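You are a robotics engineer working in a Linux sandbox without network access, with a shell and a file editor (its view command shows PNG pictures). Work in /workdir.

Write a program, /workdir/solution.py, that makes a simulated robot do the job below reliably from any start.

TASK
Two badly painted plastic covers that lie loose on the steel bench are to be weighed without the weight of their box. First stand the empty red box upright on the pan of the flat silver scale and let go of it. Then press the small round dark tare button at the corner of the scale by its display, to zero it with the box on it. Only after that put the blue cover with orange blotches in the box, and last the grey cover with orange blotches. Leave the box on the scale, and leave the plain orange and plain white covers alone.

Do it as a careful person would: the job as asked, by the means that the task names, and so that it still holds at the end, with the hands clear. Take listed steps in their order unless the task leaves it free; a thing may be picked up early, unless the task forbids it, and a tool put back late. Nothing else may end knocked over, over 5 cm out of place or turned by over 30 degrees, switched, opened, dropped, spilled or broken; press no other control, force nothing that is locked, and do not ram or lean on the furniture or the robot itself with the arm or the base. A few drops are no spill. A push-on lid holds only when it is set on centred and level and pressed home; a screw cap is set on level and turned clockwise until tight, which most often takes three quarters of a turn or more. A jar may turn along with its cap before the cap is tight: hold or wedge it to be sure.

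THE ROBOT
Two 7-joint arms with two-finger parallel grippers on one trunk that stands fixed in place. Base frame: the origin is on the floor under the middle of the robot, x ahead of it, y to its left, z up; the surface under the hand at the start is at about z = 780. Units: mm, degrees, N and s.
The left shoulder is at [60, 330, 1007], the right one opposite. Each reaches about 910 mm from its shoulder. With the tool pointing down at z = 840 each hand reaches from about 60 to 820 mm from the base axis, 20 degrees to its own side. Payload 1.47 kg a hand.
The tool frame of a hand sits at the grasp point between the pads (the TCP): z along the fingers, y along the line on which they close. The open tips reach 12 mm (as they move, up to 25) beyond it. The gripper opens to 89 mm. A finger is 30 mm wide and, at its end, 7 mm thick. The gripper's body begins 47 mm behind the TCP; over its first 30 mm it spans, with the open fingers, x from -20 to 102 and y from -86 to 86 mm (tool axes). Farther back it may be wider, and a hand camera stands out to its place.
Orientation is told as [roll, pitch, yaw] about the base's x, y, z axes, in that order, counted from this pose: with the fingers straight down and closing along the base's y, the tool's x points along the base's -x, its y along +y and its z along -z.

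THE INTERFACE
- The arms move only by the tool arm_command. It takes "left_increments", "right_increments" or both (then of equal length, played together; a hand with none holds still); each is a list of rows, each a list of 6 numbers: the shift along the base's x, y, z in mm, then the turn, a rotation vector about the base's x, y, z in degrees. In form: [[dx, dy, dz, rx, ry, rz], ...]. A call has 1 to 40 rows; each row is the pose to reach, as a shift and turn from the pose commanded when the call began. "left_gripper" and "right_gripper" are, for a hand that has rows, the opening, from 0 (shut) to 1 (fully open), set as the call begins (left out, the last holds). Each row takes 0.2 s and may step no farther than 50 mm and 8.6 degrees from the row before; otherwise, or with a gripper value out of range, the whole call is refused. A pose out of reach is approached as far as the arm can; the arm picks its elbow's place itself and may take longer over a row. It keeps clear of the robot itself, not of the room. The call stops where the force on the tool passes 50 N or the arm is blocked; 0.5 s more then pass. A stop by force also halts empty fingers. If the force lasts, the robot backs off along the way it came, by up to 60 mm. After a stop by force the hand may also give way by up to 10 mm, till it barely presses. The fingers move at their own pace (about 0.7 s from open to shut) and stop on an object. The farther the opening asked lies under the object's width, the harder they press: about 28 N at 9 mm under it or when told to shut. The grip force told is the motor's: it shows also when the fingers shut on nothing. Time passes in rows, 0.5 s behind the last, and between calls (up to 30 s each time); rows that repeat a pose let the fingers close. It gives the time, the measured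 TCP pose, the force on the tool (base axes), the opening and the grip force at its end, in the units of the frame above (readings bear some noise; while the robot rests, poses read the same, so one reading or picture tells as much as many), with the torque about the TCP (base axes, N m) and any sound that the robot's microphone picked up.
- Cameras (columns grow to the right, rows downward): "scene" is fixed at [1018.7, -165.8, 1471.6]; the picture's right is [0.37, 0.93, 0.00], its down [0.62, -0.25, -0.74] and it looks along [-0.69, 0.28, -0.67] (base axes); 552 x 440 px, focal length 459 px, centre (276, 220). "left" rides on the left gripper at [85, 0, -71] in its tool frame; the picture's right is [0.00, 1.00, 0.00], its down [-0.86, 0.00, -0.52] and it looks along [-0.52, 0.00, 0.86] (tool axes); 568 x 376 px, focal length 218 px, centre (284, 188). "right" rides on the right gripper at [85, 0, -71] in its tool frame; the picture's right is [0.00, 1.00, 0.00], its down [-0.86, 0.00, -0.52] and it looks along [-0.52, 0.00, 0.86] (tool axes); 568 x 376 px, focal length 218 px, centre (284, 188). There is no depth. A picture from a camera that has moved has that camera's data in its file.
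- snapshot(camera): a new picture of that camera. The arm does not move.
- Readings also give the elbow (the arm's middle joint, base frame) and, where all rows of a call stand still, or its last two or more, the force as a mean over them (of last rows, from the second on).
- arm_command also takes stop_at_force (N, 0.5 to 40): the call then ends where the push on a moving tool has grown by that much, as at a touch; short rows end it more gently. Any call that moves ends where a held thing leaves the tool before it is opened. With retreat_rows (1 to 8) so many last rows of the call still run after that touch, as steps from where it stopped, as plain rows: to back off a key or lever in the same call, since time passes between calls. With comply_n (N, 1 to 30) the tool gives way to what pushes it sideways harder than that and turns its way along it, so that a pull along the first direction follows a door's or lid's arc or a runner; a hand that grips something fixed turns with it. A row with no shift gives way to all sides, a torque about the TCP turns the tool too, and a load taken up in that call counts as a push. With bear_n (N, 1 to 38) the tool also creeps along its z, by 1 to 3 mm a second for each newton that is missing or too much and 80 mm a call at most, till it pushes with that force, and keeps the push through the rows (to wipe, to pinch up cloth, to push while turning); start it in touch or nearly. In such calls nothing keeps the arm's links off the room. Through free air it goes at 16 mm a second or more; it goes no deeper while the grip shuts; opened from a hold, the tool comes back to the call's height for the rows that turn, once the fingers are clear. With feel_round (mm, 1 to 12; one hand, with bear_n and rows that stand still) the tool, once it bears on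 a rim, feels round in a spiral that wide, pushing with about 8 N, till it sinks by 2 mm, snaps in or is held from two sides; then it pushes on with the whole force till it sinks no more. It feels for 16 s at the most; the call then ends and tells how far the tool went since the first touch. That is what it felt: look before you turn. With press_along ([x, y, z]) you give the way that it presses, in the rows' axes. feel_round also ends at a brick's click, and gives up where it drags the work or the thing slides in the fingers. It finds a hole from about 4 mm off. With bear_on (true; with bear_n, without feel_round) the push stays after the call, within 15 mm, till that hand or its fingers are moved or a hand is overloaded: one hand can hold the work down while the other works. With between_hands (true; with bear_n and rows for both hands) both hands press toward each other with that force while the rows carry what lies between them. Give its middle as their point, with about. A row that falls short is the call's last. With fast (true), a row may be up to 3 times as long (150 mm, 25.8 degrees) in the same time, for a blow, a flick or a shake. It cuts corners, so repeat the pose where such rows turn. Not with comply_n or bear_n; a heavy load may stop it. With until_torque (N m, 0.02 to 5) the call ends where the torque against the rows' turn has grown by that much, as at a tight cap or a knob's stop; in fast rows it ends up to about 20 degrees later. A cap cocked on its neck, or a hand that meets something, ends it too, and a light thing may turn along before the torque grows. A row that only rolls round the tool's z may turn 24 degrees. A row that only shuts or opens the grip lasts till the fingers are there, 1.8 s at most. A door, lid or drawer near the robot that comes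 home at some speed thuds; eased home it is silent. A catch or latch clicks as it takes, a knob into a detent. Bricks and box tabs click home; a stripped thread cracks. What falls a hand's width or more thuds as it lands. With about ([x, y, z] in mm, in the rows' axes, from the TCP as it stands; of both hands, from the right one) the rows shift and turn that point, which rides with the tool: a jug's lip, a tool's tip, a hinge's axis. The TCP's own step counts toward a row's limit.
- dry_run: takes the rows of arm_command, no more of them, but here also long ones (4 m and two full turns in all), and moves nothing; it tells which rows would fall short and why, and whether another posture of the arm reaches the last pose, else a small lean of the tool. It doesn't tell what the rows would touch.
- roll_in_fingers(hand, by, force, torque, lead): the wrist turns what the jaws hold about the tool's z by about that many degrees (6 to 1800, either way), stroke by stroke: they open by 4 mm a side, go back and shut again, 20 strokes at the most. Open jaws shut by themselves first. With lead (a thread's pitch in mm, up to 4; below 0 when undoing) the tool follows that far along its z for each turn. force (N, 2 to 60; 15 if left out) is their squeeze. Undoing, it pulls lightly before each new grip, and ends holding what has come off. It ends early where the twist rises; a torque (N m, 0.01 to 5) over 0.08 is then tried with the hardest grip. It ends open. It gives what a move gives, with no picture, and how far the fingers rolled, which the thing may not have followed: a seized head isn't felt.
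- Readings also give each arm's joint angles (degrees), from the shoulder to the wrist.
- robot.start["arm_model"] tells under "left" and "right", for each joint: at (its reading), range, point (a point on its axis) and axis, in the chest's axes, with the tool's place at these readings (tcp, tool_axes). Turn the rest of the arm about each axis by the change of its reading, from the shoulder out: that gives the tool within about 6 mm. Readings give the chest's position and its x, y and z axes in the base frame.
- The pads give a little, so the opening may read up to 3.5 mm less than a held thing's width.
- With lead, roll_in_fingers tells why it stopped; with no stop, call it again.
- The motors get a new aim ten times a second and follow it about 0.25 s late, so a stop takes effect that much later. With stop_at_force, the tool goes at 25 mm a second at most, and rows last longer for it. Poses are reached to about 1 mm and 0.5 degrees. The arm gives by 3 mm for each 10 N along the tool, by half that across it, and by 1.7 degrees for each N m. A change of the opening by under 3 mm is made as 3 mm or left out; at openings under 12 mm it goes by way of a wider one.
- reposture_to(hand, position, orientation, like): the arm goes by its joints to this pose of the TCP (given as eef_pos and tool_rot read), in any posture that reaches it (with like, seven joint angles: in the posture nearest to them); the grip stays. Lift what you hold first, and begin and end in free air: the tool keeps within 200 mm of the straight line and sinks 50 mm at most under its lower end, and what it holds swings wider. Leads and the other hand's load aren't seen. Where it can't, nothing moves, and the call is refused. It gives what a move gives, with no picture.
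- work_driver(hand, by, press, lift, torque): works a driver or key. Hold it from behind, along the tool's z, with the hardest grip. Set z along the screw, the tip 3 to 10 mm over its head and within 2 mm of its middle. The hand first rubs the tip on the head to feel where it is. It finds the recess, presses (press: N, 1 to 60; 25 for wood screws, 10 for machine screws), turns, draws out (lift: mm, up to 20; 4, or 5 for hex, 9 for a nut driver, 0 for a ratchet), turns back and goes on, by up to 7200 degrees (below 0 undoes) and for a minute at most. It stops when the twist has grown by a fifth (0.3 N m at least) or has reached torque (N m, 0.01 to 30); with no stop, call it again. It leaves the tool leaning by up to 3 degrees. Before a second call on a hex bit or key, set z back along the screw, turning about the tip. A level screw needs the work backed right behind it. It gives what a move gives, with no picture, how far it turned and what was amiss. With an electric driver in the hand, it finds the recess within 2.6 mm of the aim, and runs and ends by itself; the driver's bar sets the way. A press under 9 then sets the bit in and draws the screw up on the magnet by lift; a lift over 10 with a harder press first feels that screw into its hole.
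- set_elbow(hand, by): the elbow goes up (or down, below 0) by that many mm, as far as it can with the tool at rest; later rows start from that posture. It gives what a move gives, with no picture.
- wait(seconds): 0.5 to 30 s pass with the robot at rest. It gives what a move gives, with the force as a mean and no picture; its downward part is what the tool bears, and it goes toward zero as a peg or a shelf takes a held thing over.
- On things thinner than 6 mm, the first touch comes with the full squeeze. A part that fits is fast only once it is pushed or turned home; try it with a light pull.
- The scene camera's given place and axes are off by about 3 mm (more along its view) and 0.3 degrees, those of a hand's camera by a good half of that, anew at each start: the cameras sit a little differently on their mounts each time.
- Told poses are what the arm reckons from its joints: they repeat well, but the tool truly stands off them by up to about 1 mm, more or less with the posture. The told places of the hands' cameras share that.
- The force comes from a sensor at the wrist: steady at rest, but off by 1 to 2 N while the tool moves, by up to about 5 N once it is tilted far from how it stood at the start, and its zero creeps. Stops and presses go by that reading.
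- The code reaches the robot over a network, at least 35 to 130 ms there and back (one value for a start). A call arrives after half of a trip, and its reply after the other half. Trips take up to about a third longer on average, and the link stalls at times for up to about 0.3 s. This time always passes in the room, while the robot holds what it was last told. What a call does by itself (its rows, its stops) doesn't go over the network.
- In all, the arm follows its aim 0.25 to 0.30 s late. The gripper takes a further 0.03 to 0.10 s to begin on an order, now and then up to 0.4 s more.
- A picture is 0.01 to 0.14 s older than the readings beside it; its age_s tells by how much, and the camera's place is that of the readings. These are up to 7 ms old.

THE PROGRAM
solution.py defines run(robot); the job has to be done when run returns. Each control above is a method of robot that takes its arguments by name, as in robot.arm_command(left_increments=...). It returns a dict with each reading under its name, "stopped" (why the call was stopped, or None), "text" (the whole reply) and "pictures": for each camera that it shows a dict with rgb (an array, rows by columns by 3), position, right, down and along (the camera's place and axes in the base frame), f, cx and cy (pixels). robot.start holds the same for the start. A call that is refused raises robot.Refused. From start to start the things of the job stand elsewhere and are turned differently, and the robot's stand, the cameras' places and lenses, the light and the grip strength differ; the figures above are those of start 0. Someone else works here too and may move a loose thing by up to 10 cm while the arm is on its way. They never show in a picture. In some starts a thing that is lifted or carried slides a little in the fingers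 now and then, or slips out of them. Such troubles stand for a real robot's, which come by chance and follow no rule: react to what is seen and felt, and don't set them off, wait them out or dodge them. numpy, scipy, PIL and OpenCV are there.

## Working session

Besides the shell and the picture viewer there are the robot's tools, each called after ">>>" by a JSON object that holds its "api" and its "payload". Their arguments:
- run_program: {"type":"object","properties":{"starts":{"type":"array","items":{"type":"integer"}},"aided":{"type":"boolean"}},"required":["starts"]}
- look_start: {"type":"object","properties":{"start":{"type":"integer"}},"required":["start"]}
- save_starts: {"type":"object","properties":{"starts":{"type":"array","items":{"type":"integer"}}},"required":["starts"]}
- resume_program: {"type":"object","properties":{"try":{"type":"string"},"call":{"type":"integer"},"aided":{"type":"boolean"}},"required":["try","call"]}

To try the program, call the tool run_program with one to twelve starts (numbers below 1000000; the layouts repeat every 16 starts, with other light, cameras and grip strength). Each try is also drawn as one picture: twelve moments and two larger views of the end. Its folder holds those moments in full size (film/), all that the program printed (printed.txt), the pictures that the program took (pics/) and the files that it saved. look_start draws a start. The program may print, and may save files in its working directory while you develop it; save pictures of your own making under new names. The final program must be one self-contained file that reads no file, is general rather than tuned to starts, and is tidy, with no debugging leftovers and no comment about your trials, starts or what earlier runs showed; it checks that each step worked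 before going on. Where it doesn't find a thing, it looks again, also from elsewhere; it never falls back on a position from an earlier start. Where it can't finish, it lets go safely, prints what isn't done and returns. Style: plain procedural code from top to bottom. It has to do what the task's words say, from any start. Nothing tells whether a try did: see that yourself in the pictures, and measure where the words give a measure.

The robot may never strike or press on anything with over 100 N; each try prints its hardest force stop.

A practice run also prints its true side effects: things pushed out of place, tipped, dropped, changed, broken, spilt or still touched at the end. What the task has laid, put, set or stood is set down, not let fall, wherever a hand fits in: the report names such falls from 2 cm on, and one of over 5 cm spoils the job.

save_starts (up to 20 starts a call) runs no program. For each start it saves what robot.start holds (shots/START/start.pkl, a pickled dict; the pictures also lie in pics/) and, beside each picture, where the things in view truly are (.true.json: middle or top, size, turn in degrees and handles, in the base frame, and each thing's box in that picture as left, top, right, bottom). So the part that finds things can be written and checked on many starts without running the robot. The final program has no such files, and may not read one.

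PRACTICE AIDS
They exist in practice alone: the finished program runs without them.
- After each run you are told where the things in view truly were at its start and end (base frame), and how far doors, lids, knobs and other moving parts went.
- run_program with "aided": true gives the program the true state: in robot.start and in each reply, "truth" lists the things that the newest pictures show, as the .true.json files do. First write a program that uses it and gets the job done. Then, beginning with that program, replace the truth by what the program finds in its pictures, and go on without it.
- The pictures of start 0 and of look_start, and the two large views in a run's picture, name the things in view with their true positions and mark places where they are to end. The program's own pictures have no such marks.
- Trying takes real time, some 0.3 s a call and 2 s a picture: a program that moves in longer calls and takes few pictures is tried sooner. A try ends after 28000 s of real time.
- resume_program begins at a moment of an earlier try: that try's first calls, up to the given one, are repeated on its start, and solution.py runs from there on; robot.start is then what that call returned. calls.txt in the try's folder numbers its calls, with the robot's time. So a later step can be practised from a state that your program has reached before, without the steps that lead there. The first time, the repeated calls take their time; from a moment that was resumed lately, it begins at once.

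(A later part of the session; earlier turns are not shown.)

>>> {"api": "run_program", "payload": {"starts": [102,105,106,108,14,24,26,31,43,45,48,55], "aided": true}}

```text
start 102: the program ran to its end; ended at 176 s after 95 calls; force stops 0; side effects: none; picture: runs/020_start102/film.png
truly, at the start (base frame, mm): red reject box middle [643.0, 66.0, 807.0], turned 91.0 degrees; parts scale pan top [678.0, -140.0, 798.0], turned -90.0 degrees; parts scale tare button middle [574.0, -195.0, 799.0], slid to -0.0 (shut 0.0, open 2.0); scrapped cover middle [483.0, 279.0, 795.0], turned 36.0 degrees; scrapped cover middle [361.0, 228.0, 795.0], turned 165.0 degrees; loose bench cover middle [585.0, 280.0, 795.0], turned -10.0 degrees; loose bench cover middle [580.0, 400.0, 795.0], turned -65.0 degrees
truly, at the end (base frame, mm): red reject box middle [678.0, -140.0, 825.0], turned 90.0 degrees; parts scale tare button middle [574.0, -195.0, 799.0], slid to -0.0 (shut 0.0, open 2.0); scrapped cover middle [665.0, -173.0, 817.0], turned 142.0 degrees; scrapped cover middle [685.0, -116.0, 817.0], turned 142.0 degrees; tray ticket middle [600.0, -350.0, 780.0], turned -86.0 degrees; marker pen middle [620.0, -480.0, 789.0], turned -20.0 degrees
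truly, parts that move: parts scale tare button slides from 0 (shut) to 2 (open) mm: -0 at the start, -0 to 2 on the way, -0 at the end; stop button slides from 0 (shut) to 5 (open) mm: -0 at the start, -0 to -0 on the way, -0 at the end; zero button slides from 0 (shut) to 5 (open) mm: -0 at the start, -0 to -0 on the way, -0 at the end; speed dial turns from -90 (shut) to 90 (open) degrees: 0 at the start, 0 to 0 on the way, 0 at the end; start button slides from 0 (shut) to 5 (open) mm: -0 at the start, -0 to -0 on the way, -0 at the end; emergency stop slides from 0 (shut) to 8 (open) mm: 0 at the start, 0 to 0 on the way, 0 at the end; main switch turns from 0 (shut) to 90 (open) degrees: 90 at the start, 90 to 90 on the way, 90 at the end
Done: the box stands on the tared scale with both covers in it.

start 105: the program ran to its end; ended at 188 s after 101 calls; force stops 0; side effects: none; picture: runs/020_start105/film.png
truly, at the start (base frame, mm): red reject box middle [435.0, 124.0, 807.0], turned 26.0 degrees; parts scale pan top [628.0, -90.0, 798.0], turned -90.0 degrees; parts scale tare button middle [524.0, -145.0, 799.0], slid to -0.0 (shut 0.0, open 2.0); scrapped cover middle [417.0, 286.0, 795.0], turned -52.0 degrees; scrapped cover middle [292.0, 263.0, 795.0], turned 154.0 degrees; loose bench cover middle [535.0, 330.0, 795.0], turned -10.0 degrees; loose bench cover middle [530.0, 450.0, 795.0], turned -65.0 degrees; loose bench cover middle [605.0, 380.0, 795.0], turned -85.0 degrees; parts scale middle [610.0, -90.0, 789.0], turned -90.0 degrees; unpainted cover middle [705.0, 180.0, 799.0], turned -92.0 degrees; loose bench cover middle [615.0, 490.0, 795.0], turned -104.0 degrees; tray ticket middle [550.0, -300.0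, 780.0], turned -86.0 degrees
truly, at the end (base frame, mm): red reject box middle [627.0, -90.0, 825.0], turned 91.0 degrees; parts scale pan top [628.0, -90.0, 798.0], turned -90.0 degrees; parts scale tare button middle [524.0, -145.0, 799.0], slid to -0.0 (shut 0.0, open 2.0); scrapped cover middle [658.0, -94.0, 815.0], turned 86.0 degrees; scrapped cover middle [612.0, -126.0, 817.0], turned 141.0 degrees; marker pen middle [570.0, -430.0, 789.0], turned -20.0 degrees; tray ticket middle [550.0, -300.0, 780.0], turned -86.0 degrees; masking tape middle [570.0, -560.0, 792.0], turned -90.0 degrees; loose bench cover middle [530.0, 450.0, 795.0], turned -65.0 degrees; loose bench cover middle [535.0, 570.0, 795.0], turned -96.0 degrees; loose bench cover middle [535.0, 330.0, 795.0], turned -10.0 degrees
truly, parts that move: parts scale tare button slides from 0 (shut) to 2 (open) mm: -0 at the start, -0 to 2 on the way, -0 at the end; stop button slides from 0 (shut) to 5 (open) mm: -0 at the start, -0 to -0 on the way, -0 at the end; zero button slides from 0 (shut) to 5 (open) mm: -0 at the start, -0 to -0 on the way, -0 at the end; start button slides from 0 (shut) to 5 (open) mm: -0 at the start, -0 to -0 on the way, -0 at the end; speed dial turns from -90 (shut) to 90 (open) degrees: 0 at the start, 0 to 0 on the way, 0 at the end; emergency stop slides from 0 (shut) to 8 (open) mm: 0 at the start, 0 to 0 on the way, 0 at the end; main switch turns from 0 (shut) to 90 (open) degrees: 90 at the start, 90 to 90 on the way, 90 at the end
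Done: the box stands on the tared scale with both covers in it.

start 106: the program ran to its end; ended at 140 s after 75 calls; force stops 0; side effects: none; picture: runs/020_start106/film.png
truly, at the start (base frame, mm): red reject box middle [434.0, 43.0, 807.0], turned 24.0 degrees; parts scale pan top [578.0, -190.0, 798.0], turned -90.0 degrees; parts scale tare button middle [474.0, -245.0, 799.0], slid to -0.0 (shut 0.0, open 2.0); scrapped cover middle [394.0, 190.0, 795.0], turned -173.0 degrees; scrapped cover middle [274.0, 111.0, 795.0], turned -32.0 degrees; loose bench cover middle [485.0, 230.0, 795.0], turned -10.0 degrees; parts scale middle [560.0, -190.0, 789.0], turned -90.0 degrees; loose bench cover middle [555.0, 280.0, 795.0], turned -85.0 degrees; loose bench cover middle [480.0, 350.0, 795.0], turned -65.0 degrees; unpainted cover middle [655.0, 80.0, 799.0], turned -92.0 degrees; tray ticket middle [500.0, -400.0, 780.0], turned -86.0 degrees
truly, at the end (base frame, mm): red reject box middle [580.0, -187.0, 825.0], turned 91.0 degrees; parts scale pan top [578.0, -190.0, 798.0], turned -90.0 degrees; parts scale tare button middle [474.0, -245.0, 799.0], slid to -0.0 (shut 0.0, open 2.0); scrapped cover middle [570.0, -221.0, 817.0], turned 144.0 degrees; scrapped cover middle [589.0, -162.0, 817.0], turned -39.0 degrees; tray ticket middle [500.0, -400.0, 780.0], turned -86.0 degrees; marker pen middle [520.0, -530.0, 789.0], turned -20.0 degrees; loose bench cover middle [485.0, 470.0, 795.0], turned -96.0 degrees; rubber stamp middle [620.0, -360.0, 819.0], turned -90.0 degrees; loose bench cover middle [480.0, 350.0, 795.0], turned -65.0 degrees; parts scale middle [560.0, -190.0, 789.0], turned -90.0 degrees;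 masking tape middle [520.0, -660.0, 792.0], turned -90.0 degrees; loose bench cover middle [560.0, 500.0, 795.0], turned -82.0 degrees; ink pad middle [675.0, -468.0, 788.0], turned -90.0 degrees; loose bench cover middle [565.0, 390.0, 795.0], turned -104.0 degrees
truly, parts that move: parts scale tare button slides from 0 (shut) to 2 (open) mm: -0 at the start, -0 to 1.2 on the way, -0 at the end; stop button slides from 0 (shut) to 5 (open) mm: -0 at the start, -0 to -0 on the way, -0 at the end; zero button slides from 0 (shut) to 5 (open) mm: -0 at the start, -0 to -0 on the way, -0 at the end; start button slides from 0 (shut) to 5 (open) mm: -0 at the start, -0 to -0 on the way, -0 at the end; speed dial turns from -90 (shut) to 90 (open) degrees: 0 at the start, 0 to 0 on the way, 0 at the end; emergency stop slides from 0 (shut) to 8 (open) mm: 0 at the start, 0 to 0 on the way, 0 at the end; main switch turns from 0 (shut) to 90 (open) degrees: 90 at the start, 90 to 90 on the way, 90 at the end
Done: the box stands on the tared scale with both covers in it.

start 108: the program ran to its end; ended at 197 s after 116 calls; force stops 0; side effects: none; picture: runs/020_start108/film.png
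truly, at the start (base frame, mm): red reject box middle [500.0, 70.0, 807.0], turned -90.0 degrees; parts scale pan top [628.0, -140.0, 798.0], turned -90.0 degrees; parts scale tare button middle [524.0, -195.0, 799.0], slid to -0.0 (shut 0.0, open 2.0); scrapped cover middle [460.0, 239.0, 795.0], turned 83.0 degrees; scrapped cover middle [258.0, 109.0, 795.0], turned 68.0 degrees; loose bench cover middle [535.0, 280.0, 795.0], turned -10.0 degrees; parts scale middle [610.0, -140.0, 789.0], turned -90.0 degrees; loose bench cover middle [530.0, 400.0, 795.0], turned -65.0 degrees; loose bench cover middle [605.0, 330.0, 795.0], turned -85.0 degrees
truly, at the end (base frame, mm): red reject box middle [626.0, -142.0, 825.0], turned -90.0 degrees; parts scale pan top [628.0, -140.0, 798.0], turned -90.0 degrees; parts scale tare button middle [524.0, -195.0, 799.0], slid to -0.0 (shut 0.0, open 2.0); scrapped cover middle [613.0, -173.0, 817.0], turned 143.0 degrees; scrapped cover middle [633.0, -118.0, 817.0], turned 142.0 degrees; tray ticket middle [550.0, -350.0, 780.0], turned -86.0 degrees; marker pen middle [570.0, -480.0, 789.0], turned -20.0 degrees; masking tape middle [570.0, -610.0, 792.0], turned -90.0 degrees; rubber stamp middle [670.0, -310.0, 819.0], turned -90.0 degrees
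truly, parts that move: parts scale tare button slides from 0 (shut) to 2 (open) mm: -0 at the start, -0 to 2 on the way, -0 at the end; stop button slides from 0 (shut) to 5 (open) mm: -0 at the start, -0 to -0 on the way, -0 at the end; zero button slides from 0 (shut) to 5 (open) mm: -0 at the start, -0 to -0 on the way, -0 at the end; start button slides from 0 (shut) to 5 (open) mm: -0 at the start, -0 to -0 on the way, -0 at the end; speed dial turns from -90 (shut) to 90 (open) degrees: 0 at the start, 0 to 0 on the way, 0 at the end; emergency stop slides from 0 (shut) to 8 (open) mm: 0 at the start, 0 to 0 on the way, 0 at the end; main switch turns from 0 (shut) to 90 (open) degrees: 90 at the start, 90 to 90 on the way, 90 at the end
Done: the box stands on the tared scale with both covers in it.

start 14: the program ran to its end; ended at 138 s after 75 calls; force stops 0; side effects: none; picture: runs/020_start14/film.png
truly, at the start (base frame, mm): red reject box middle [521.0, 155.0, 807.0], turned 81.0 degrees; parts scale pan top [578.0, -140.0, 798.0], turned -90.0 degrees; parts scale tare button middle [474.0, -195.0, 799.0], slid to -0.0 (shut 0.0, open 2.0); scrapped cover middle [402.0, 224.0, 795.0], turned 105.0 degrees; scrapped cover middle [305.0, 88.0, 795.0], turned -132.0 degrees; parts scale middle [560.0, -140.0, 789.0], turned -90.0 degrees; loose bench cover middle [485.0, 280.0, 795.0], turned -10.0 degrees; tray ticket middle [500.0, -350.0, 780.0], turned -86.0 degrees; rubber stamp middle [620.0, -310.0, 819.0], turned -90.0 degrees; loose bench cover middle [480.0, 400.0, 795.0], turned -65.0 degrees; loose bench cover middle [555.0, 330.0, 795.0], turned -85.0 degrees; zero button middle [759.0, -219.0, 952.0],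 slid to -0.0 (shut 0.0, open 5.0); stop button middle [760.0, -161.0, 891.0], slid to -0.0 (shut 0.0, open 5.0); start button middle [760.0, -104.0, 891.0], slid to -0.0 (shut 0.0, open 5.0)
truly, at the end (base frame, mm): red reject box middle [579.0, -141.0, 825.0], turned 91.0 degrees; parts scale pan top [578.0, -140.0, 798.0], turned -90.0 degrees; parts scale tare button middle [474.0, -195.0, 799.0], slid to -0.0 (shut 0.0, open 2.0); scrapped cover middle [569.0, -171.0, 817.0], turned 143.0 degrees; scrapped cover middle [589.0, -113.0, 817.0], turned -39.0 degrees; tray ticket middle [500.0, -350.0, 780.0], turned -86.0 degrees; marker pen middle [520.0, -480.0, 789.0], turned -20.0 degrees; loose bench cover middle [485.0, 520.0, 795.0], turned -96.0 degrees; loose bench cover middle [480.0, 400.0, 795.0], turned -65.0 degrees; masking tape middle [520.0, -610.0, 792.0], turned -90.0 degrees; rubber stamp middle [620.0, -310.0, 819.0], turned -90.0 degrees; loose bench cover middle [560.0, 550.0, 795.0], turned -82.0 degrees; ink pad middle [675.0, -418.0, 788.0], turned -90.0 degrees; loose bench cover middle [565.0, 440.0, 795.0], turned -104.0 degrees; parts scale middle [560.0, -140.0, 789.0], turned -90.0 degrees; loose bench cover middle [485.0, 280.0, 795.0], turned -10.0 degrees
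truly, parts that move: parts scale tare button slides from 0 (shut) to 2 (open) mm: -0 at the start, -0 to 1.5 on the way, -0 at the end; zero button slides from 0 (shut) to 5 (open) mm: -0 at the start, -0 to -0 on the way, -0 at the end; stop button slides from 0 (shut) to 5 (open) mm: -0 at the start, -0 to -0 on the way, -0 at the end; start button slides from 0 (shut) to 5 (open) mm: -0 at the start, -0 to -0 on the way, -0 at the end; speed dial turns from -90 (shut) to 90 (open) degrees: 0 at the start, 0 to 0 on the way, 0 at the end; emergency stop slides from 0 (shut) to 8 (open) mm: 0 at the start, 0 to 0 on the way, 0 at the end; main switch turns from 0 (shut) to 90 (open) degrees: 90 at the start, 90 to 90 on the way, 90 at the end
Done: the box stands on the tared scale with both covers in it.

start 24: the program ran to its end; ended at 176 s after 97 calls; force stops 0; side effects: none; picture: runs/020_start24/film.png
truly, at the start (base frame, mm): red reject box middle [409.0, 43.0, 807.0], turned 176.0 degrees; parts scale pan top [578.0, -140.0, 798.0], turned -90.0 degrees; parts scale tare button middle [474.0, -195.0, 799.0], slid to -0.0 (shut 0.0, open 2.0); scrapped cover middle [456.0, 218.0, 795.0], turned -161.0 degrees; scrapped cover middle [251.0, 175.0, 795.0], turned 154.0 degrees; loose bench cover middle [485.0, 280.0, 795.0], turned -10.0 degrees; loose bench cover middle [480.0, 400.0, 795.0], turned -65.0 degrees; loose bench cover middle [555.0, 330.0, 795.0], turned -85.0 degrees; parts scale middle [560.0, -140.0, 789.0], turned -90.0 degrees; loose bench cover middle [565.0, 440.0, 795.0], turned -104.0 degrees; unpainted cover middle [655.0, 130.0, 799.0], turned -92.0 degrees; loose bench cover middle [485.0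, 520.0, 795.0], turned -96.0 degrees; tray ticket middle [500.0, -350.0, 780.0], turned -86.0 degrees; zero button middle [759.0, -219.0, 952.0], slid to -0.0 (shut 0.0, open 5.0); unpainted cover middle [657.0, 50.0, 799.0], turned -92.0 degrees; rubber stamp middle [620.0, -310.0, 819.0], turned -90.0 degrees
truly, at the end (base frame, mm): red reject box middle [580.0, -141.0, 825.0], turned -89.0 degrees; parts scale pan top [578.0, -140.0, 798.0], turned -90.0 degrees; parts scale tare button middle [474.0, -195.0, 799.0], slid to -0.0 (shut 0.0, open 2.0); scrapped cover middle [573.0, -171.0, 817.0], turned -36.0 degrees; scrapped cover middle [591.0, -112.0, 817.0], turned 140.0 degrees; tray ticket middle [500.0, -350.0, 780.0], turned -86.0 degrees; marker pen middle [520.0, -480.0, 789.0], turned -20.0 degrees; loose bench cover middle [485.0, 520.0, 795.0], turned -96.0 degrees; loose bench cover middle [480.0, 400.0, 795.0], turned -65.0 degrees; masking tape middle [520.0, -610.0, 792.0], turned -90.0 degrees; rubber stamp middle [620.0, -310.0, 819.0], turned -90.0 degrees; loose bench cover middle [560.0, 550.0, 795.0], turned -82.0 degrees; ink pad middle [675.0, -418.0, 788.0], turned -90.0 degrees; loose bench cover middle [565.0, 440.0, 795.0], turned -104.0 degrees; parts scale middle [560.0, -140.0, 789.0], turned -90.0 degrees; loose bench cover middle [485.0, 280.0, 795.0], turned -10.0 degrees
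truly, parts that move: parts scale tare button slides from 0 (shut) to 2 (open) mm: -0 at the start, -0 to 2 on the way, -0 at the end; zero button slides from 0 (shut) to 5 (open) mm: -0 at the start, -0 to -0 on the way, -0 at the end; start button slides from 0 (shut) to 5 (open) mm: -0 at the start, -0 to -0 on the way, -0 at the end; stop button slides from 0 (shut) to 5 (open) mm: -0 at the start, -0 to -0 on the way, -0 at the end; speed dial turns from -90 (shut) to 90 (open) degrees: 0 at the start, 0 to 0 on the way, 0 at the end; emergency stop slides from 0 (shut) to 8 (open) mm: 0 at the start, 0 to 0 on the way, 0 at the end; main switch turns from 0 (shut) to 90 (open) degrees: 90 at the start, 90 to 90 on the way, 90 at the end
Done: the box stands on the tared scale with both covers in it.

start 26: the program ran to its end; ended at 135 s after 75 calls; force stops 0; side effects: none; picture: runs/020_start26/film.png
truly, at the start (base frame, mm): red reject box middle [434.0, 43.0, 807.0], turned 24.0 degrees; parts scale pan top [578.0, -190.0, 798.0], turned -90.0 degrees; parts scale tare button middle [474.0, -245.0, 799.0], slid to -0.0 (shut 0.0, open 2.0); scrapped cover middle [394.0, 190.0, 795.0], turned -174.0 degrees; scrapped cover middle [274.0, 111.0, 795.0], turned -32.0 degrees; parts scale middle [560.0, -190.0, 789.0], turned -90.0 degrees; tray ticket middle [500.0, -400.0, 780.0], turned -86.0 degrees; loose bench cover middle [485.0, 230.0, 795.0], turned -10.0 degrees; rubber stamp middle [620.0, -360.0, 819.0], turned -90.0 degrees; zero button middle [759.0, -269.0, 952.0], slid to -0.0 (shut 0.0, open 5.0); stop button middle [759.0, -211.0, 891.0], slid to -0.0 (shut 0.0, open 5.0); start button middle [760.0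, -154.0, 891.0], slid to -0.0 (shut 0.0, open 5.0); speed dial middle [755.0, -279.0, 873.0], turned to 0.0 degrees (shut -90.0, open 90.0); loose bench cover middle [555.0, 280.0, 795.0], turned -85.0 degrees; loose bench cover middle [480.0, 350.0, 795.0], turned -65.0 degrees; emergency stop middle [739.0, -309.0, 828.0], slid to 0.0 (shut 0.0, open 8.0)
truly, at the end (base frame, mm): red reject box middle [576.0, -192.0, 825.0], turned 90.0 degrees; parts scale pan top [578.0, -190.0, 798.0], turned -90.0 degrees; parts scale tare button middle [474.0, -245.0, 799.0], slid to -0.0 (shut 0.0, open 2.0); scrapped cover middle [590.0, -159.0, 817.0], turned 140.0 degrees; scrapped cover middle [573.0, -214.0, 817.0], turned -34.0 degrees; tray ticket middle [500.0, -400.0, 780.0], turned -86.0 degrees; marker pen middle [520.0, -530.0, 789.0], turned -20.0 degrees; loose bench cover middle [485.0, 470.0, 795.0], turned -96.0 degrees; rubber stamp middle [620.0, -360.0, 819.0], turned -90.0 degrees; loose bench cover middle [480.0, 350.0, 795.0], turned -65.0 degrees; parts scale middle [560.0, -190.0, 789.0], turned -90.0 degrees; masking tape middle [520.0, -660.0, 792.0], turned -90.0 degrees; loose bench cover middle [560.0, 500.0, 795.0], turned -82.0 degrees; ink pad middle [675.0, -468.0, 788.0], turned -90.0 degrees; loose bench cover middle [565.0, 390.0, 795.0], turned -104.0 degrees
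truly, parts that move: parts scale tare button slides from 0 (shut) to 2 (open) mm: -0 at the start, -0 to 2 on the way, -0 at the end; zero button slides from 0 (shut) to 5 (open) mm: -0 at the start, -0 to -0 on the way, -0 at the end; stop button slides from 0 (shut) to 5 (open) mm: -0 at the start, -0 to -0 on the way, -0 at the end; start button slides from 0 (shut) to 5 (open) mm: -0 at the start, -0 to -0 on the way, -0 at the end; speed dial turns from -90 (shut) to 90 (open) degrees: 0 at the start, 0 to 0 on the way, 0 at the end; emergency stop slides from 0 (shut) to 8 (open) mm: 0 at the start, 0 to 0 on the way, 0 at the end; main switch turns from 0 (shut) to 90 (open) degrees: 90 at the start, 90 to 90 on the way, 90 at the end
Done: the box stands on the tared scale with both covers in it.

start 31: the program ran to its end; ended at 134 s after 75 calls; force stops 0; side effects: none; picture: runs/020_start31/film.png
truly, at the start (base frame, mm): red reject box middle [505.0, -6.0, 807.0], turned 10.0 degrees; parts scale pan top [578.0, -190.0, 798.0], turned -90.0 degrees; parts scale tare button middle [474.0, -245.0, 799.0], slid to -0.0 (shut 0.0, open 2.0); scrapped cover middle [363.0, 166.0, 795.0], turned 134.0 degrees; scrapped cover middle [258.0, 50.0, 795.0], turned 103.0 degrees; parts scale middle [560.0, -190.0, 789.0], turned -90.0 degrees; loose bench cover middle [485.0, 230.0, 795.0], turned -10.0 degrees; tray ticket middle [500.0, -400.0, 780.0], turned -86.0 degrees; rubber stamp middle [620.0, -360.0, 819.0], turned -90.0 degrees; zero button middle [759.0, -269.0, 952.0], slid to -0.0 (shut 0.0, open 5.0); loose bench cover middle [555.0, 280.0, 795.0], turned -85.0 degrees; stop button middle [759.0, -211.0, 891.0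], slid to -0.0 (shut 0.0, open 5.0); loose bench cover middle [480.0, 350.0, 795.0], turned -65.0 degrees; start button middle [760.0, -154.0, 891.0], slid to -0.0 (shut 0.0, open 5.0); unpainted cover middle [655.0, 80.0, 799.0], turned -92.0 degrees; speed dial middle [755.0, -279.0, 873.0], turned to 0.0 degrees (shut -90.0, open 90.0)
truly, at the end (base frame, mm): red reject box middle [581.0, -189.0, 825.0], turned 90.0 degrees; parts scale pan top [578.0, -190.0, 798.0], turned -90.0 degrees; parts scale tare button middle [474.0, -245.0, 799.0], slid to -0.0 (shut 0.0, open 2.0); scrapped cover middle [573.0, -224.0, 817.0], turned 142.0 degrees; scrapped cover middle [594.0, -164.0, 817.0], turned 139.0 degrees; tray ticket middle [500.0, -400.0, 780.0], turned -86.0 degrees; marker pen middle [520.0, -530.0, 789.0], turned -20.0 degrees; loose bench cover middle [485.0, 470.0, 795.0], turned -96.0 degrees; rubber stamp middle [620.0, -360.0, 819.0], turned -90.0 degrees; loose bench cover middle [480.0, 350.0, 795.0], turned -65.0 degrees; parts scale middle [560.0, -190.0, 789.0], turned -90.0 degrees; masking tape middle [520.0, -660.0, 792.0], turned -90.0 degrees; loose bench cover middle [560.0, 500.0, 795.0], turned -82.0 degrees; ink pad middle [675.0, -468.0, 788.0], turned -90.0 degrees; loose bench cover middle [565.0, 390.0, 795.0], turned -104.0 degrees
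truly, parts that move: parts scale tare button slides from 0 (shut) to 2 (open) mm: -0 at the start, -0 to 1.5 on the way, -0 at the end; zero button slides from 0 (shut) to 5 (open) mm: -0 at the start, -0 to -0 on the way, -0 at the end; stop button slides from 0 (shut) to 5 (open) mm: -0 at the start, -0 to -0 on the way, -0 at the end; start button slides from 0 (shut) to 5 (open) mm: -0 at the start, -0 to -0 on the way, -0 at the end; speed dial turns from -90 (shut) to 90 (open) degrees: 0 at the start, 0 to 0 on the way, 0 at the end; emergency stop slides from 0 (shut) to 8 (open) mm: 0 at the start, 0 to 0 on the way, 0 at the end; main switch turns from 0 (shut) to 90 (open) degrees: 90 at the start, 90 to 90 on the way, 90 at the end
Done: the box stands on the tared scale with both covers in it.

start 43: the program ran to its end; ended at 134 s after 75 calls; force stops 0; side effects: none; picture: runs/020_start43/film.png
truly, at the start (base frame, mm): red reject box middle [489.0, 119.0, 807.0], turned 169.0 degrees; parts scale pan top [578.0, -140.0, 798.0], turned -90.0 degrees; parts scale tare button middle [474.0, -195.0, 799.0], slid to -0.0 (shut 0.0, open 2.0); scrapped cover middle [418.0, 250.0, 795.0], turned -95.0 degrees; scrapped cover middle [248.0, 151.0, 795.0], turned 135.0 degrees; parts scale middle [560.0, -140.0, 789.0], turned -90.0 degrees; zero button middle [759.0, -219.0, 952.0], slid to -0.0 (shut 0.0, open 5.0); rubber stamp middle [620.0, -310.0, 819.0], turned -90.0 degrees; tray ticket middle [500.0, -350.0, 780.0], turned -86.0 degrees; stop button middle [760.0, -161.0, 891.0], slid to -0.0 (shut 0.0, open 5.0); start button middle [760.0, -104.0, 891.0], slid to -0.0 (shut 0.0, open 5.0); speed dial middle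 [755.0, -229.0, 873.0], turned to 0.0 degrees (shut -90.0, open 90.0); unpainted cover middle [657.0, 50.0, 799.0], turned -92.0 degrees; main switch middle [755.0, -99.0, 829.0], turned to 90.0 degrees (shut 0.0, open 90.0); emergency stop middle [739.0, -259.0, 828.0], slid to 0.0 (shut 0.0, open 8.0); loose bench cover middle [485.0, 280.0, 795.0], turned -10.0 degrees
truly, at the end (base frame, mm): red reject box middle [581.0, -135.0, 825.0], turned 90.0 degrees; parts scale pan top [578.0, -140.0, 798.0], turned -90.0 degrees; parts scale tare button middle [474.0, -195.0, 799.0], slid to -0.0 (shut 0.0, open 2.0); scrapped cover middle [573.0, -172.0, 817.0], turned -36.0 degrees; scrapped cover middle [594.0, -112.0, 817.0], turned 139.0 degrees; tray ticket middle [500.0, -350.0, 780.0], turned -86.0 degrees; marker pen middle [520.0, -480.0, 789.0], turned -20.0 degrees; loose bench cover middle [485.0, 520.0, 795.0], turned -96.0 degrees; loose bench cover middle [480.0, 400.0, 795.0], turned -65.0 degrees; masking tape middle [520.0, -610.0, 792.0], turned -90.0 degrees; rubber stamp middle [620.0, -310.0, 819.0], turned -90.0 degrees; loose bench cover middle [560.0, 550.0, 795.0], turned -82.0 degrees; ink pad middle [675.0, -418.0, 788.0], turned -90.0 degrees; loose bench cover middle [565.0, 440.0, 795.0], turned -104.0 degrees; parts scale middle [560.0, -140.0, 789.0], turned -90.0 degrees; loose bench cover middle [485.0, 280.0, 795.0], turned -10.0 degrees
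truly, parts that move: parts scale tare button slides from 0 (shut) to 2 (open) mm: -0 at the start, -0 to 2 on the way, -0 at the end; zero button slides from 0 (shut) to 5 (open) mm: -0 at the start, -0 to -0 on the way, -0 at the end; stop button slides from 0 (shut) to 5 (open) mm: -0 at the start, -0 to -0 on the way, -0 at the end; start button slides from 0 (shut) to 5 (open) mm: -0 at the start, -0 to -0 on the way, -0 at the end; speed dial turns from -90 (shut) to 90 (open) degrees: 0 at the start, 0 to 0 on the way, 0 at the end; main switch turns from 0 (shut) to 90 (open) degrees: 90 at the start, 90 to 90 on the way, 90 at the end; emergency stop slides from 0 (shut) to 8 (open) mm: 0 at the start, 0 to 0 on the way, 0 at the end
Done: the box stands on the tared scale with both covers in it.

start 45: the program ran to its end; ended at 167 s after 93 calls; force stops 0; side effects: none; picture: runs/020_start45/film.png
truly, at the start (base frame, mm): red reject box middle [534.0, 139.0, 807.0], turned -21.0 degrees; parts scale pan top [628.0, -90.0, 798.0], turned -90.0 degrees; parts scale tare button middle [524.0, -145.0, 799.0], slid to -0.0 (shut 0.0, open 2.0); scrapped cover middle [356.0, 126.0, 795.0], turned -41.0 degrees; scrapped cover middle [269.0, 98.0, 795.0], turned 39.0 degrees; loose bench cover middle [535.0, 330.0, 795.0], turned -10.0 degrees; parts scale middle [610.0, -90.0, 789.0], turned -90.0 degrees
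truly, at the end (base frame, mm): red reject box middle [628.0, -90.0, 825.0], turned -89.0 degrees; parts scale pan top [628.0, -90.0, 798.0], turned -90.0 degrees; parts scale tare button middle [524.0, -145.0, 799.0], slid to -0.0 (shut 0.0, open 2.0); scrapped cover middle [641.0, -57.0, 817.0], turned -40.0 degrees; scrapped cover middle [626.0, -112.0, 817.0], turned -30.0 degrees; marker pen middle [570.0, -430.0, 789.0], turned -20.0 degrees; tray ticket middle [550.0, -300.0, 780.0], turned -86.0 degrees; masking tape middle [570.0, -560.0, 792.0], turned -90.0 degrees; loose bench cover middle [530.0, 450.0, 795.0], turned -65.0 degrees; loose bench cover middle [535.0, 570.0, 795.0], turned -96.0 degrees; loose bench cover middle [535.0, 330.0, 795.0], turned -10.0 degrees
truly, parts that move: parts scale tare button slides from 0 (shut) to 2 (open) mm: -0 at the start, -0 to 2 on the way, -0 at the end; stop button slides from 0 (shut) to 5 (open) mm: -0 at the start, -0 to -0 on the way, -0 at the end; zero button slides from 0 (shut) to 5 (open) mm: -0 at the start, -0 to -0 on the way, -0 at the end; start button slides from 0 (shut) to 5 (open) mm: -0 at the start, -0 to -0 on the way, -0 at the end; speed dial turns from -90 (shut) to 90 (open) degrees: 0 at the start, 0 to 0 on the way, 0 at the end; emergency stop slides from 0 (shut) to 8 (open) mm: 0 at the start, 0 to 0 on the way, 0 at the end; main switch turns from 0 (shut) to 90 (open) degrees: 90 at the start, 90 to 90 on the way, 90 at the end
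Done: the box stands on the tared scale with both covers in it.

start 48: the program ran to its end; ended at 142 s after 77 calls; force stops 0; side effects: none; picture: runs/020_start48/film.png
truly, at the start (base frame, mm): red reject box middle [510.0, 104.0, 807.0], turned 180.0 degrees; parts scale pan top [578.0, -90.0, 798.0], turned -90.0 degrees; parts scale tare button middle [474.0, -145.0, 799.0], slid to -0.0 (shut 0.0, open 2.0); scrapped cover middle [351.0, 271.0, 795.0], turned 87.0 degrees; scrapped cover middle [243.0, 245.0, 795.0], turned 149.0 degrees; loose bench cover middle [485.0, 330.0, 795.0], turned -10.0 degrees; loose bench cover middle [555.0, 380.0, 795.0], turned -85.0 degrees; loose bench cover middle [480.0, 450.0, 795.0], turned -65.0 degrees; unpainted cover middle [655.0, 180.0, 799.0], turned -92.0 degrees; loose bench cover middle [565.0, 490.0, 795.0], turned -104.0 degrees; unpainted cover middle [657.0, 100.0, 799.0], turned -92.0 degrees; yellow blanks box middle [685.0, 140.0, 807.0], turned -90.0 degrees; parts scale middle [560.0, -90.0, 789.0], turned -90.0 degrees; unpainted cover middle [711.0, 180.0, 799.0], turned -87.0 degrees; loose bench cover middle [485.0, 570.0, 795.0], turned -96.0 degrees
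truly, at the end (base frame, mm): red reject box middle [579.0, -86.0, 825.0], turned -89.0 degrees; parts scale pan top [578.0, -90.0, 798.0], turned -90.0 degrees; parts scale tare button middle [474.0, -145.0, 799.0], slid to -0.0 (shut 0.0, open 2.0); scrapped cover middle [571.0, -123.0, 817.0], turned 143.0 degrees; scrapped cover middle [589.0, -61.0, 817.0], turned -39.0 degrees; marker pen middle [520.0, -430.0, 789.0], turned -20.0 degrees; tray ticket middle [500.0, -300.0, 780.0], turned -86.0 degrees; masking tape middle [520.0, -560.0, 792.0], turned -90.0 degrees; loose bench cover middle [485.0, 570.0, 795.0], turned -96.0 degrees; loose bench cover middle [480.0, 450.0, 795.0], turned -65.0 degrees; rubber stamp middle [620.0, -260.0, 819.0], turned -90.0 degrees; loose bench cover middle [485.0, 330.0, 795.0], turned -10.0 degrees; loose bench cover middle [565.0, 490.0, 795.0], turned -104.0 degrees; loose bench cover middle [560.0, 600.0, 795.0], turned -82.0 degrees; ink pad middle [675.0, -368.0, 788.0], turned -90.0 degrees; loose bench cover middle [555.0, 380.0, 795.0], turned -85.0 degrees
truly, parts that move: parts scale tare button slides from 0 (shut) to 2 (open) mm: -0 at the start, -0 to 0.9 on the way, -0 at the end; stop button slides from 0 (shut) to 5 (open) mm: -0 at the start, -0 to -0 on the way, -0 at the end; zero button slides from 0 (shut) to 5 (open) mm: -0 at the start, -0 to -0 on the way, -0 at the end; speed dial turns from -90 (shut) to 90 (open) degrees: 0 at the start, 0 to 0 on the way, 0 at the end; start button slides from 0 (shut) to 5 (open) mm: -0 at the start, -0 to -0 on the way, -0 at the end; emergency stop slides from 0 (shut) to 8 (open) mm: 0 at the start, 0 to 0 on the way, 0 at the end; main switch turns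 from 0 (shut) to 90 (open) degrees: 90 at the start, 90 to 90 on the way, 90 at the end
Done: the box stands on the tared scale with both covers in it.

start 55: the program ran to its end; ended at 136 s after 75 calls; force stops 0; side effects: none; picture: runs/020_start55/film.png
truly, at the start (base frame, mm): red reject box middle [596.0, 26.0, 807.0], turned -122.0 degrees; parts scale pan top [678.0, -190.0, 798.0], turned -90.0 degrees; parts scale tare button middle [574.0, -245.0, 799.0], slid to -0.0 (shut 0.0, open 2.0); scrapped cover middle [419.0, 237.0, 795.0], turned -111.0 degrees; scrapped cover middle [322.0, 164.0, 795.0], turned 132.0 degrees; loose bench cover middle [585.0, 230.0, 795.0], turned -10.0 degrees; parts scale middle [660.0, -190.0, 789.0], turned -90.0 degrees; loose bench cover middle [580.0, 350.0, 795.0], turned -65.0 degrees; loose bench cover middle [655.0, 280.0, 795.0], turned -85.0 degrees; tray ticket middle [600.0, -400.0, 780.0], turned -86.0 degrees; unpainted cover middle [755.0, 80.0, 799.0], turned -92.0 degrees; loose bench cover middle [665.0, 390.0, 795.0], turned -104.0 degrees; unpainted cover middle [757.0, 0.0, 799.0], turned -92.0 degrees; rubber stamp middle [720.0, -360.0, 819.0], turned -90.0 degrees; loose bench cover middle [585.0, 470.0, 795.0], turned -96.0 degrees
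truly, at the end (base frame, mm): red reject box middle [677.0, -189.0, 825.0], turned -89.0 degrees; parts scale pan top [678.0, -190.0, 798.0], turned -90.0 degrees; parts scale tare button middle [574.0, -245.0, 799.0], slid to -0.0 (shut 0.0, open 2.0); scrapped cover middle [666.0, -224.0, 817.0], turned -37.0 degrees; scrapped cover middle [683.0, -167.0, 817.0], turned 141.0 degrees; tray ticket middle [600.0, -400.0, 780.0], turned -86.0 degrees; marker pen middle [620.0, -530.0, 789.0], turned -20.0 degrees; loose bench cover middle [585.0, 470.0, 795.0], turned -96.0 degrees
truly, parts that move: parts scale tare button slides from 0 (shut) to 2 (open) mm: -0 at the start, -0 to 2 on the way, -0 at the end; stop button slides from 0 (shut) to 5 (open) mm: -0 at the start, -0 to -0 on the way, -0 at the end; start button slides from 0 (shut) to 5 (open) mm: -0 at the start, -0 to -0 on the way, -0 at the end; speed dial turns from -90 (shut) to 90 (open) degrees: 0 at the start, 0 to 0 on the way, 0 at the end; emergency stop slides from 0 (shut) to 8 (open) mm: 0 at the start, 0 to 0 on the way, 0 at the end; main switch turns from 0 (shut) to 90 (open) degrees: 90 at the start, 90 to 90 on the way, 90 at the end
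Done: the box stands on the tared scale with both covers in it.
```

```bash
cd /workdir; python3 dev/sm.py 20 | cut -c1-420; grep -h -B12 -A14 "put_down_here right" runs/020_start108/log.txt | cut -c1-190 | grep -v "see \|look " | head -60; grep -n "stop_at_force" runs/020_start48/log.txt | cut -c1-250
```

```text
020_start14 | 131:err-grey 9.4/3.0
020_start24 | 45:tarefail
020_start26 | 
020_start31 | 127:err-grey 9.5/3.0
020_start43 | 62:err-blue 10.3/0.5, 99:err-grey 9.9/1.5
020_start45 | 107:"stopped in row 18 (right hand): the held thing left the tool; the commanded pose is now the measured one", 107:put_down_here right grey
020_start48 | 136:err-grey 10.0/4.0
020_start55 | 
020_start102 | 54:aside left blue
020_start105 | 56:aside left blue, 77:"stopped in row 3 (left hand): the held thing left the tool; the commanded pose is now the measured one", 77:put_down_here left blue, 96:err-blue 21.0/-49.0, 96:pickfail, 98:err-blue 9.8/0.0, 82:tilt scr 112, 91:tilt scr 112, 96:tilt scr 112, 98:tilt scr 112, 106:tilt scr 112, 112:tilt scr 112, 127:tilt scr 113, 142:tilt scr 112, 147:tilt scr 112, 152:tilt scr 112, 165:tilt scr 1
020_start106 | 
020_start108 | 39:no-scale, 39:tarefail, 40:no-scale, 83:aside left blue
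14:[  18.0]   cmd right 15 [507.6, 166.8, 827.3, 179.4] w 40.0 gf 0.0 Fz 0.3 j7 43.5 {'stop_at_force': 4} 
29:[  31.9]   cmd right 18 [518.6, -88.9, 856.6, -89.1] w 2.9 gf 25.3 Fz 0.0 j7 -65.3 {'stop_at_force': 2.5} !!stopped in row 13 (right hand): the force on the tool changed by as much as was asked; the commanded pose now lies on the row's line, as fa
30:[  33.0]   cmd right 8 [518.9, -89.1, 856.6, -89.1] w 2.9 gf 25.1 Fz 0.0 j7 -65.3 {'stop_at_force': 4.0} !!stopped in row 3 (right hand): the force on the tool changed by as much as was asked; the commanded pose now lies on the row's line, as far 
49:[  46.6]   cmd right 16 [477.5, -146.9, 833.3, -24.9] w 0.0 gf 22.3 Fz 0.1 j7 -131.2 {'stop_at_force': 4} 
50:[  50.2]   cmd right 14 [477.6, -147.0, 824.3, -25.0] w 0.0 gf 22.3 Fz 3.3 j7 -131.0 {'stop_at_force': 8} !!heard: click | stopped in row 14 (right hand): the force on the tool changed by as much as was asked; the commanded pose now lies on the ro
69:[  65.0]   cmd right 19 [350.9, 272.0, 808.9, -92.4] w 53.6 gf 0.1 Fz 0.1 j7 -22.3 {'stop_at_force': 4} 
86:[  83.6]   cmd right 30 [570.4, -122.2, 837.4, -36.7] w 24.8 gf 16.9 Fz 0.0 j7 -120.4 {'stop_at_force': 2.5} 
87:[  85.2]   cmd right 6 [571.0, -122.2, 830.8, -37.0] w 24.3 gf 16.2 Fz 1.0 j7 -120.3 {'stop_at_force': 2.5} !!stopped in row 5 (right hand): the force on the tool changed by as much as was asked; the commanded pose now lies on the row's line, as f
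88:[  86.3]   cmd right 4 [571.2, -121.9, 830.7, -37.0] w 24.3 gf 16.2 Fz 0.7 j7 -120.3 {'stop_at_force': 4.0} !!stopped in row 3 (right hand): the force on the tool changed by as much as was asked; the commanded pose now lies on the row's line, as f
105:[ 105.1]   cmd right 19 [243.2, 246.8, 809.9, 148.5] w 54.1 gf 0.1 Fz 0.6 j7 104.2 {'stop_at_force': 4} 
124:[ 128.4]   cmd right 30 [589.4, -61.9, 838.4, -38.9] w 24.3 gf 16.5 Fz 0.7 j7 -106.8 {'stop_at_force': 2.5} 
125:[ 129.9]   cmd right 6 [589.2, -60.9, 832.8, -38.9] w 24.3 gf 17.0 Fz 0.3 j7 -106.7 {'stop_at_force': 2.5} !!stopped in row 5 (right hand): the force on the tool changed by as much as was asked; the commanded pose now lies on the row's line, as f
126:[ 131.1]   cmd right 4 [589.7, -60.9, 832.9, -38.9] w 24.3 gf 16.9 Fz 0.9 j7 -106.6 {'stop_at_force': 4.0} !!stopped in row 3 (right hand): the force on the tool changed by as much as was asked; the commanded pose now lies on the row's line, as f
```

```bash
cd /workdir && grep -n " 46.6 s\| 50.2 s" runs/020_start48/calls.txt; sed -n 40,56p runs/020_start48/log.txt | cut -c1-330; cat > solution.py <<'E'
import numpy as np
def run(robot):
    r = robot.start
    for i in range(12):
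        r = robot.arm_command(right_increments=[[0,0,-1.0]]*3, stop_at_force=14)
        print(r["right_eef_pos"], r["right_wrist_force"], [ (t.get("name"), t.get("value", t.get("slid"))) for t in r.get("truth", []) if "tare" in t["name"]], r["stopped"], "click" in r["text"])
        if r["stopped"] or abs(r["right_wrist_force"][2]) > 14: break
    r = robot.arm_command(right_increments=[[0,0,30.0]])
E
```

```text
27:27 46.6 s arm_command
28:28 50.2 s arm_command
[  39.5] > tare
[  41.0]   cmd right 4 [468.2, -115.7, 933.1, -19.9] w 88.8 gf 0.1 Fz -0.1 j7 -132.2  
[  41.0]   look 6 right look_at_scale
[  41.0]   see scale [582.0, -91.8, 798.0, -0.5] err 4.4 -0.5 tilt None z None
[  42.0]   cmd right 2 [477.7, -145.1, 896.2, -25.5] w 0.0 gf 22.6 Fz 0.0 j7 -131.2  
[  42.0]   look 7 right tare
[  42.0]   see scale [581.9, -91.5, 798.0, 0.0] err 4.2 0.0 tilt None z None
[  42.0]   see box [583.0, -89.9, 798.0, 92.0] err 5.5 1.0 tilt 0 z [798.0, 853.0]
[  42.9]   cmd right 1 [478.5, -146.6, 896.2, -24.9] w 0.0 gf 22.3 Fz -0.1 j7 -131.3  
[  46.6]   cmd right 16 [477.5, -146.9, 833.3, -24.9] w 0.0 gf 22.3 Fz 0.1 j7 -131.2 {'stop_at_force': 4} 
[  50.2]   cmd right 14 [477.6, -147.0, 824.3, -25.0] w 0.0 gf 22.3 Fz 3.3 j7 -131.0 {'stop_at_force': 8} !!heard: click | stopped in row 14 (right hand): the force on the tool changed by as much as was asked; the commanded pose now lies on the row's line, as far along as the tool got
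[  51.4]   cmd right 3 [477.5, -147.1, 894.6, -25.0] w 0.0 gf 22.6 Fz -0.1 j7 -131.2  
[  54.7]   cmd right 1 [477.9, -145.8, 896.0, -25.0] w 0.0 gf 22.8 Fz 0.1 j7 -131.0  
[  54.7]   look 8 right tare
[  54.7]   see scale [581.4, -91.1, 798.0, 0.0] err 3.6 0.0 tilt None z None
[  54.7] > reads_zero view
[  54.7] < reads_zero True
```

>>> {"api": "resume_program", "payload": {"try": "020_start48", "call": 27, "aided": true}}

```text
start 48: the program crashed; ended at 47 s after 1 calls; force stops 0; side effects: none; picture: runs/021_start48/film.png
truly, at the start (base frame, mm): red reject box middle [510.0, 104.0, 807.0], turned 180.0 degrees; parts scale pan top [578.0, -90.0, 798.0], turned -90.0 degrees; parts scale tare button middle [474.0, -145.0, 799.0], slid to -0.0 (shut 0.0, open 2.0); scrapped cover middle [351.0, 271.0, 795.0], turned 87.0 degrees; scrapped cover middle [243.0, 245.0, 795.0], turned 149.0 degrees; loose bench cover middle [485.0, 330.0, 795.0], turned -10.0 degrees; loose bench cover middle [555.0, 380.0, 795.0], turned -85.0 degrees; loose bench cover middle [480.0, 450.0, 795.0], turned -65.0 degrees; unpainted cover middle [655.0, 180.0, 799.0], turned -92.0 degrees; loose bench cover middle [565.0, 490.0, 795.0], turned -104.0 degrees; unpainted cover middle [657.0, 100.0, 799.0], turned -92.0 degrees; yellow blanks box middle [685.0, 140.0, 807.0], turned -90.0 degrees; parts scale middle [560.0, -90.0, 789.0], turned -90.0 degrees; unpainted cover middle [711.0, 180.0, 799.0], turned -87.0 degrees; loose bench cover middle [485.0, 570.0, 795.0], turned -96.0 degrees
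truly, at the end (base frame, mm): red reject box middle [579.0, -86.0, 825.0], turned -89.0 degrees; parts scale pan top [578.0, -90.0, 798.0], turned -90.0 degrees; parts scale tare button middle [474.0, -145.0, 799.0], slid to -0.0 (shut 0.0, open 2.0); scrapped cover middle [351.0, 271.0, 795.0], turned 87.0 degrees; scrapped cover middle [243.0, 245.0, 795.0], turned 149.0 degrees; parts scale middle [560.0, -90.0, 789.0], turned -90.0 degrees; tray ticket middle [500.0, -300.0, 780.0], turned -86.0 degrees; rubber stamp middle [620.0, -260.0, 819.0], turned -90.0 degrees; emergency stop middle [739.0, -209.0, 828.0], slid to 0.0 (shut 0.0, open 8.0); speed dial middle [755.0, -179.0, 873.0], turned to 0.0 degrees (shut -90.0, open 90.0); ink pad middle [675.0, -368.0, 788.0], turned -90.0 degrees; marker pen middle [520.0, -430.0, 789.0], turned -20.0 degrees; zero button middle [760.0, -169.0, 952.0], slid to -0.0 (shut 0.0, open 5.0); unpainted cover middle [657.0, 100.0, 799.0], turned -92.0 degrees; unpainted cover middle [713.0, 100.0, 799.0], turned -93.0 degrees; yellow blanks box middle [685.0, 140.0, 807.0], turned -90.0 degrees
truly, parts that move: parts scale tare button slides from 0 (shut) to 2 (open) mm: -0 at the start, -0 to -0 on the way, -0 at the end; stop button slides from 0 (shut) to 5 (open) mm: -0 at the start, -0 to -0 on the way, -0 at the end; zero button slides from 0 (shut) to 5 (open) mm: -0 at the start, -0 to -0 on the way, -0 at the end; speed dial turns from -90 (shut) to 90 (open) degrees: 0 at the start, 0 to 0 on the way, 0 at the end; start button slides from 0 (shut) to 5 (open) mm: -0 at the start, -0 to -0 on the way, -0 at the end; emergency stop slides from 0 (shut) to 8 (open) mm: 0 at the start, 0 to 0 on the way, 0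 at the end; main switch turns from 0 (shut) to 90 (open) degrees: 90 at the start, 90 to 90 on the way, 90 at the end
Traceback (most recent call last):
  File "solution.py", line 5, in run
    r = robot.arm_command(right_increments=[[0,0,-1.0]]*3, stop_at_force=14)
Refused: a row must be a list of 6 entries
```

```bash
cd /workdir && cat > solution.py <<'E'
import numpy as np
def run(robot):
    for i in range(14):
        r = robot.arm_command(right_increments=[[0,0,-1.0,0,0,0],[0,0,-1.5,0,0,0]])
        s = robot.snapshot(camera="right")
        print(r["right_eef_pos"], r["right_wrist_force"], [{k: v for k, v in t.items() if k not in ("name","box","size")} for t in s.get("truth", []) if "tare" in t["name"]], "click" in r["text"])
        if r["stopped"] or abs(r["right_wrist_force"][2]) > 16: break
    r = robot.arm_command(right_increments=[[0,0,30.0,0,0,0]])
E
```

```text
(no output)
```

>>> {"api": "resume_program", "payload": {"try": "020_start48", "call": 27, "aided": true}}

```text
start 48: the program ran to its end; ended at 60 s after 27 calls; force stops 0; side effects: none; picture: runs/022_start48/film.png
truly, at the start (base frame, mm): red reject box middle [510.0, 104.0, 807.0], turned 180.0 degrees; parts scale pan top [578.0, -90.0, 798.0], turned -90.0 degrees; parts scale tare button middle [474.0, -145.0, 799.0], slid to -0.0 (shut 0.0, open 2.0); scrapped cover middle [351.0, 271.0, 795.0], turned 87.0 degrees; scrapped cover middle [243.0, 245.0, 795.0], turned 149.0 degrees; loose bench cover middle [485.0, 330.0, 795.0], turned -10.0 degrees; loose bench cover middle [555.0, 380.0, 795.0], turned -85.0 degrees; loose bench cover middle [480.0, 450.0, 795.0], turned -65.0 degrees; unpainted cover middle [655.0, 180.0, 799.0], turned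 -92.0 degrees; loose bench cover middle [565.0, 490.0, 795.0], turned -104.0 degrees; unpainted cover middle [657.0, 100.0, 799.0], turned -92.0 degrees; yellow blanks box middle [685.0, 140.0, 807.0], turned -90.0 degrees; parts scale middle [560.0, -90.0, 789.0], turned -90.0 degrees; unpainted cover middle [711.0, 180.0, 799.0], turned -87.0 degrees; loose bench cover middle [485.0, 570.0, 795.0], turned -96.0 degrees
truly, at the end (base frame, mm): red reject box middle [579.0, -86.0, 825.0], turned -89.0 degrees; parts scale pan top [578.0, -90.0, 798.0], turned -90.0 degrees; parts scale tare button middle [474.0, -145.0, 799.0], slid to -0.0 (shut 0.0, open 2.0); scrapped cover middle [351.0, 271.0, 795.0], turned 87.0 degrees; scrapped cover middle [243.0, 245.0, 795.0], turned 149.0 degrees; parts scale middle [560.0, -90.0, 789.0], turned -90.0 degrees; tray ticket middle [500.0, -300.0, 780.0], turned -86.0 degrees; rubber stamp middle [620.0, -260.0, 819.0], turned -90.0 degrees; ink pad middle [675.0, -368.0, 788.0], turned -90.0 degrees; marker pen middle [520.0, -430.0, 789.0], turned -20.0 degrees; unpainted cover middle [657.0, 100.0, 799.0], turned -92.0 degrees; unpainted cover middle [713.0, 100.0, 799.0], turned -93.0 degrees; yellow blanks box middle [685.0, 140.0, 807.0], turned -90.0 degrees; unpainted cover middle [655.0, 180.0, 799.0], turned -92.0 degrees; loose bench cover middle [485.0, 570.0, 795.0], turned -96.0 degrees; loose bench cover middle [480.0, 450.0, 795.0], turned -65.0 degrees
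truly, parts that move: parts scale tare button slides from 0 (shut) to 2 (open) mm: -0 at the start, -0 to 2 on the way, -0 at the end; main switch turns from 0 (shut) to 90 (open) degrees: 90 at the start, 90 to 90 on the way, 90 at the end
0.0, 0.0, -1.0], 'now': -0.0, 'shut_open': [0.0, 2.0]}] False
[477.3, -147.0, 830.2] [0.3, -0.3, 0.2] [{'centre': [474.0, -145.0, 799.0], 'handles': [[474.0, -145.0, 801.0]], 'moves': 'slides', 'axis': [0.0, 0.0, -1.0], 'now': -0.0, 'shut_open': [0.0, 2.0]}] False
[477.3, -146.9, 829.0] [0.2, 0.2, 0.5] [{'centre': [474.0, -145.0, 799.0], 'handles': [[474.0, -145.0, 801.0]], 'moves': 'slides', 'axis': [0.0, 0.0, -1.0], 'now': -0.0, 'shut_open': [0.0, 2.0]}] False
[477.7, -147.0, 827.8] [-0.1, -0.3, 0.2] [{'centre': [474.0, -145.0, 799.0], 'handles': [[474.0, -145.0, 801.0]], 'moves': 'slides', 'axis': [0.0, 0.0, -1.0], 'now': -0.0, 'shut_open': [0.0, 2.0]}] False
[477.6, -146.8, 825.8] [0.3, -0.3, 0.1] [{'centre': [474.0, -145.0, 799.0], 'handles': [[474.0, -145.0, 801.0]], 'moves': 'slides', 'axis': [0.0, 0.0, -1.0], 'now': -0.0, 'shut_open': [0.0, 2.0]}] False
[477.8, -146.7, 825.3] [0.7, -0.2, 1.4] [{'centre': [474.0, -145.0, 799.0], 'handles': [[474.0, -145.0, 801.0]], 'moves': 'slides', 'axis': [0.0, 0.0, -1.0], 'now': -0.0, 'shut_open': [0.0, 2.0]}] False
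[477.9, -146.7, 824.3] [-0.5, -0.2, 3.0] [{'centre': [474.0, -145.0, 798.0], 'handles': [[474.0, -145.0, 800.0]], 'moves': 'slides', 'axis': [0.0, 0.0, -1.0], 'now': 0.9, 'shut_open': [0.0, 2.0]}] True
[477.8, -146.9, 823.5] [-1.6, -0.7, 4.2] [{'centre': [474.0, -145.0, 798.0], 'handles': [[474.0, -145.0, 799.0]], 'moves': 'slides', 'axis': [0.0, 0.0, -1.0], 'now': 1.5, 'shut_open': [0.0, 2.0]}] False
[477.8, -146.9, 823.0] [-2.6, -1.2, 6.6] [{'centre': [474.0, -145.0, 797.0], 'handles': [[474.0, -145.0, 798.0]], 'moves': 'slides', 'axis': [0.0, 0.0, -1.0], 'now': 2.0, 'shut_open': [0.0, 2.0]}] False
[477.8, -146.9, 823.0] [-3.8, -1.4, 9.2] [{'centre': [474.0, -145.0, 797.0], 'handles': [[474.0, -145.0, 798.0]], 'moves': 'slides', 'axis': [0.0, 0.0, -1.0], 'now': 2.0, 'shut_open': [0.0, 2.0]}] False
[477.9, -146.8, 823.1] [-5.8, -2.6, 13.8] [{'centre': [474.0, -145.0, 797.0], 'handles': [[474.0, -145.0, 798.0]], 'moves': 'slides', 'axis': [0.0, 0.0, -1.0], 'now': 2.0, 'shut_open': [0.0, 2.0]}] False
[477.9, -146.8, 823.0] [-6.4, -3.0, 15.7] [{'centre': [474.0, -145.0, 797.0], 'handles': [[474.0, -145.0, 798.0]], 'moves': 'slides', 'axis': [0.0, 0.0, -1.0], 'now': 2.0, 'shut_open': [0.0, 2.0]}] False
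[478.2, -146.7, 823.0] [-8.2, -3.8, 18.6] [{'centre': [474.0, -145.0, 797.0], 'handles': [[474.0, -145.0, 798.0]], 'moves': 'slides', 'axis': [0.0, 0.0, -1.0], 'now': 2.0, 'shut_open': [0.0, 2.0]}] False
```

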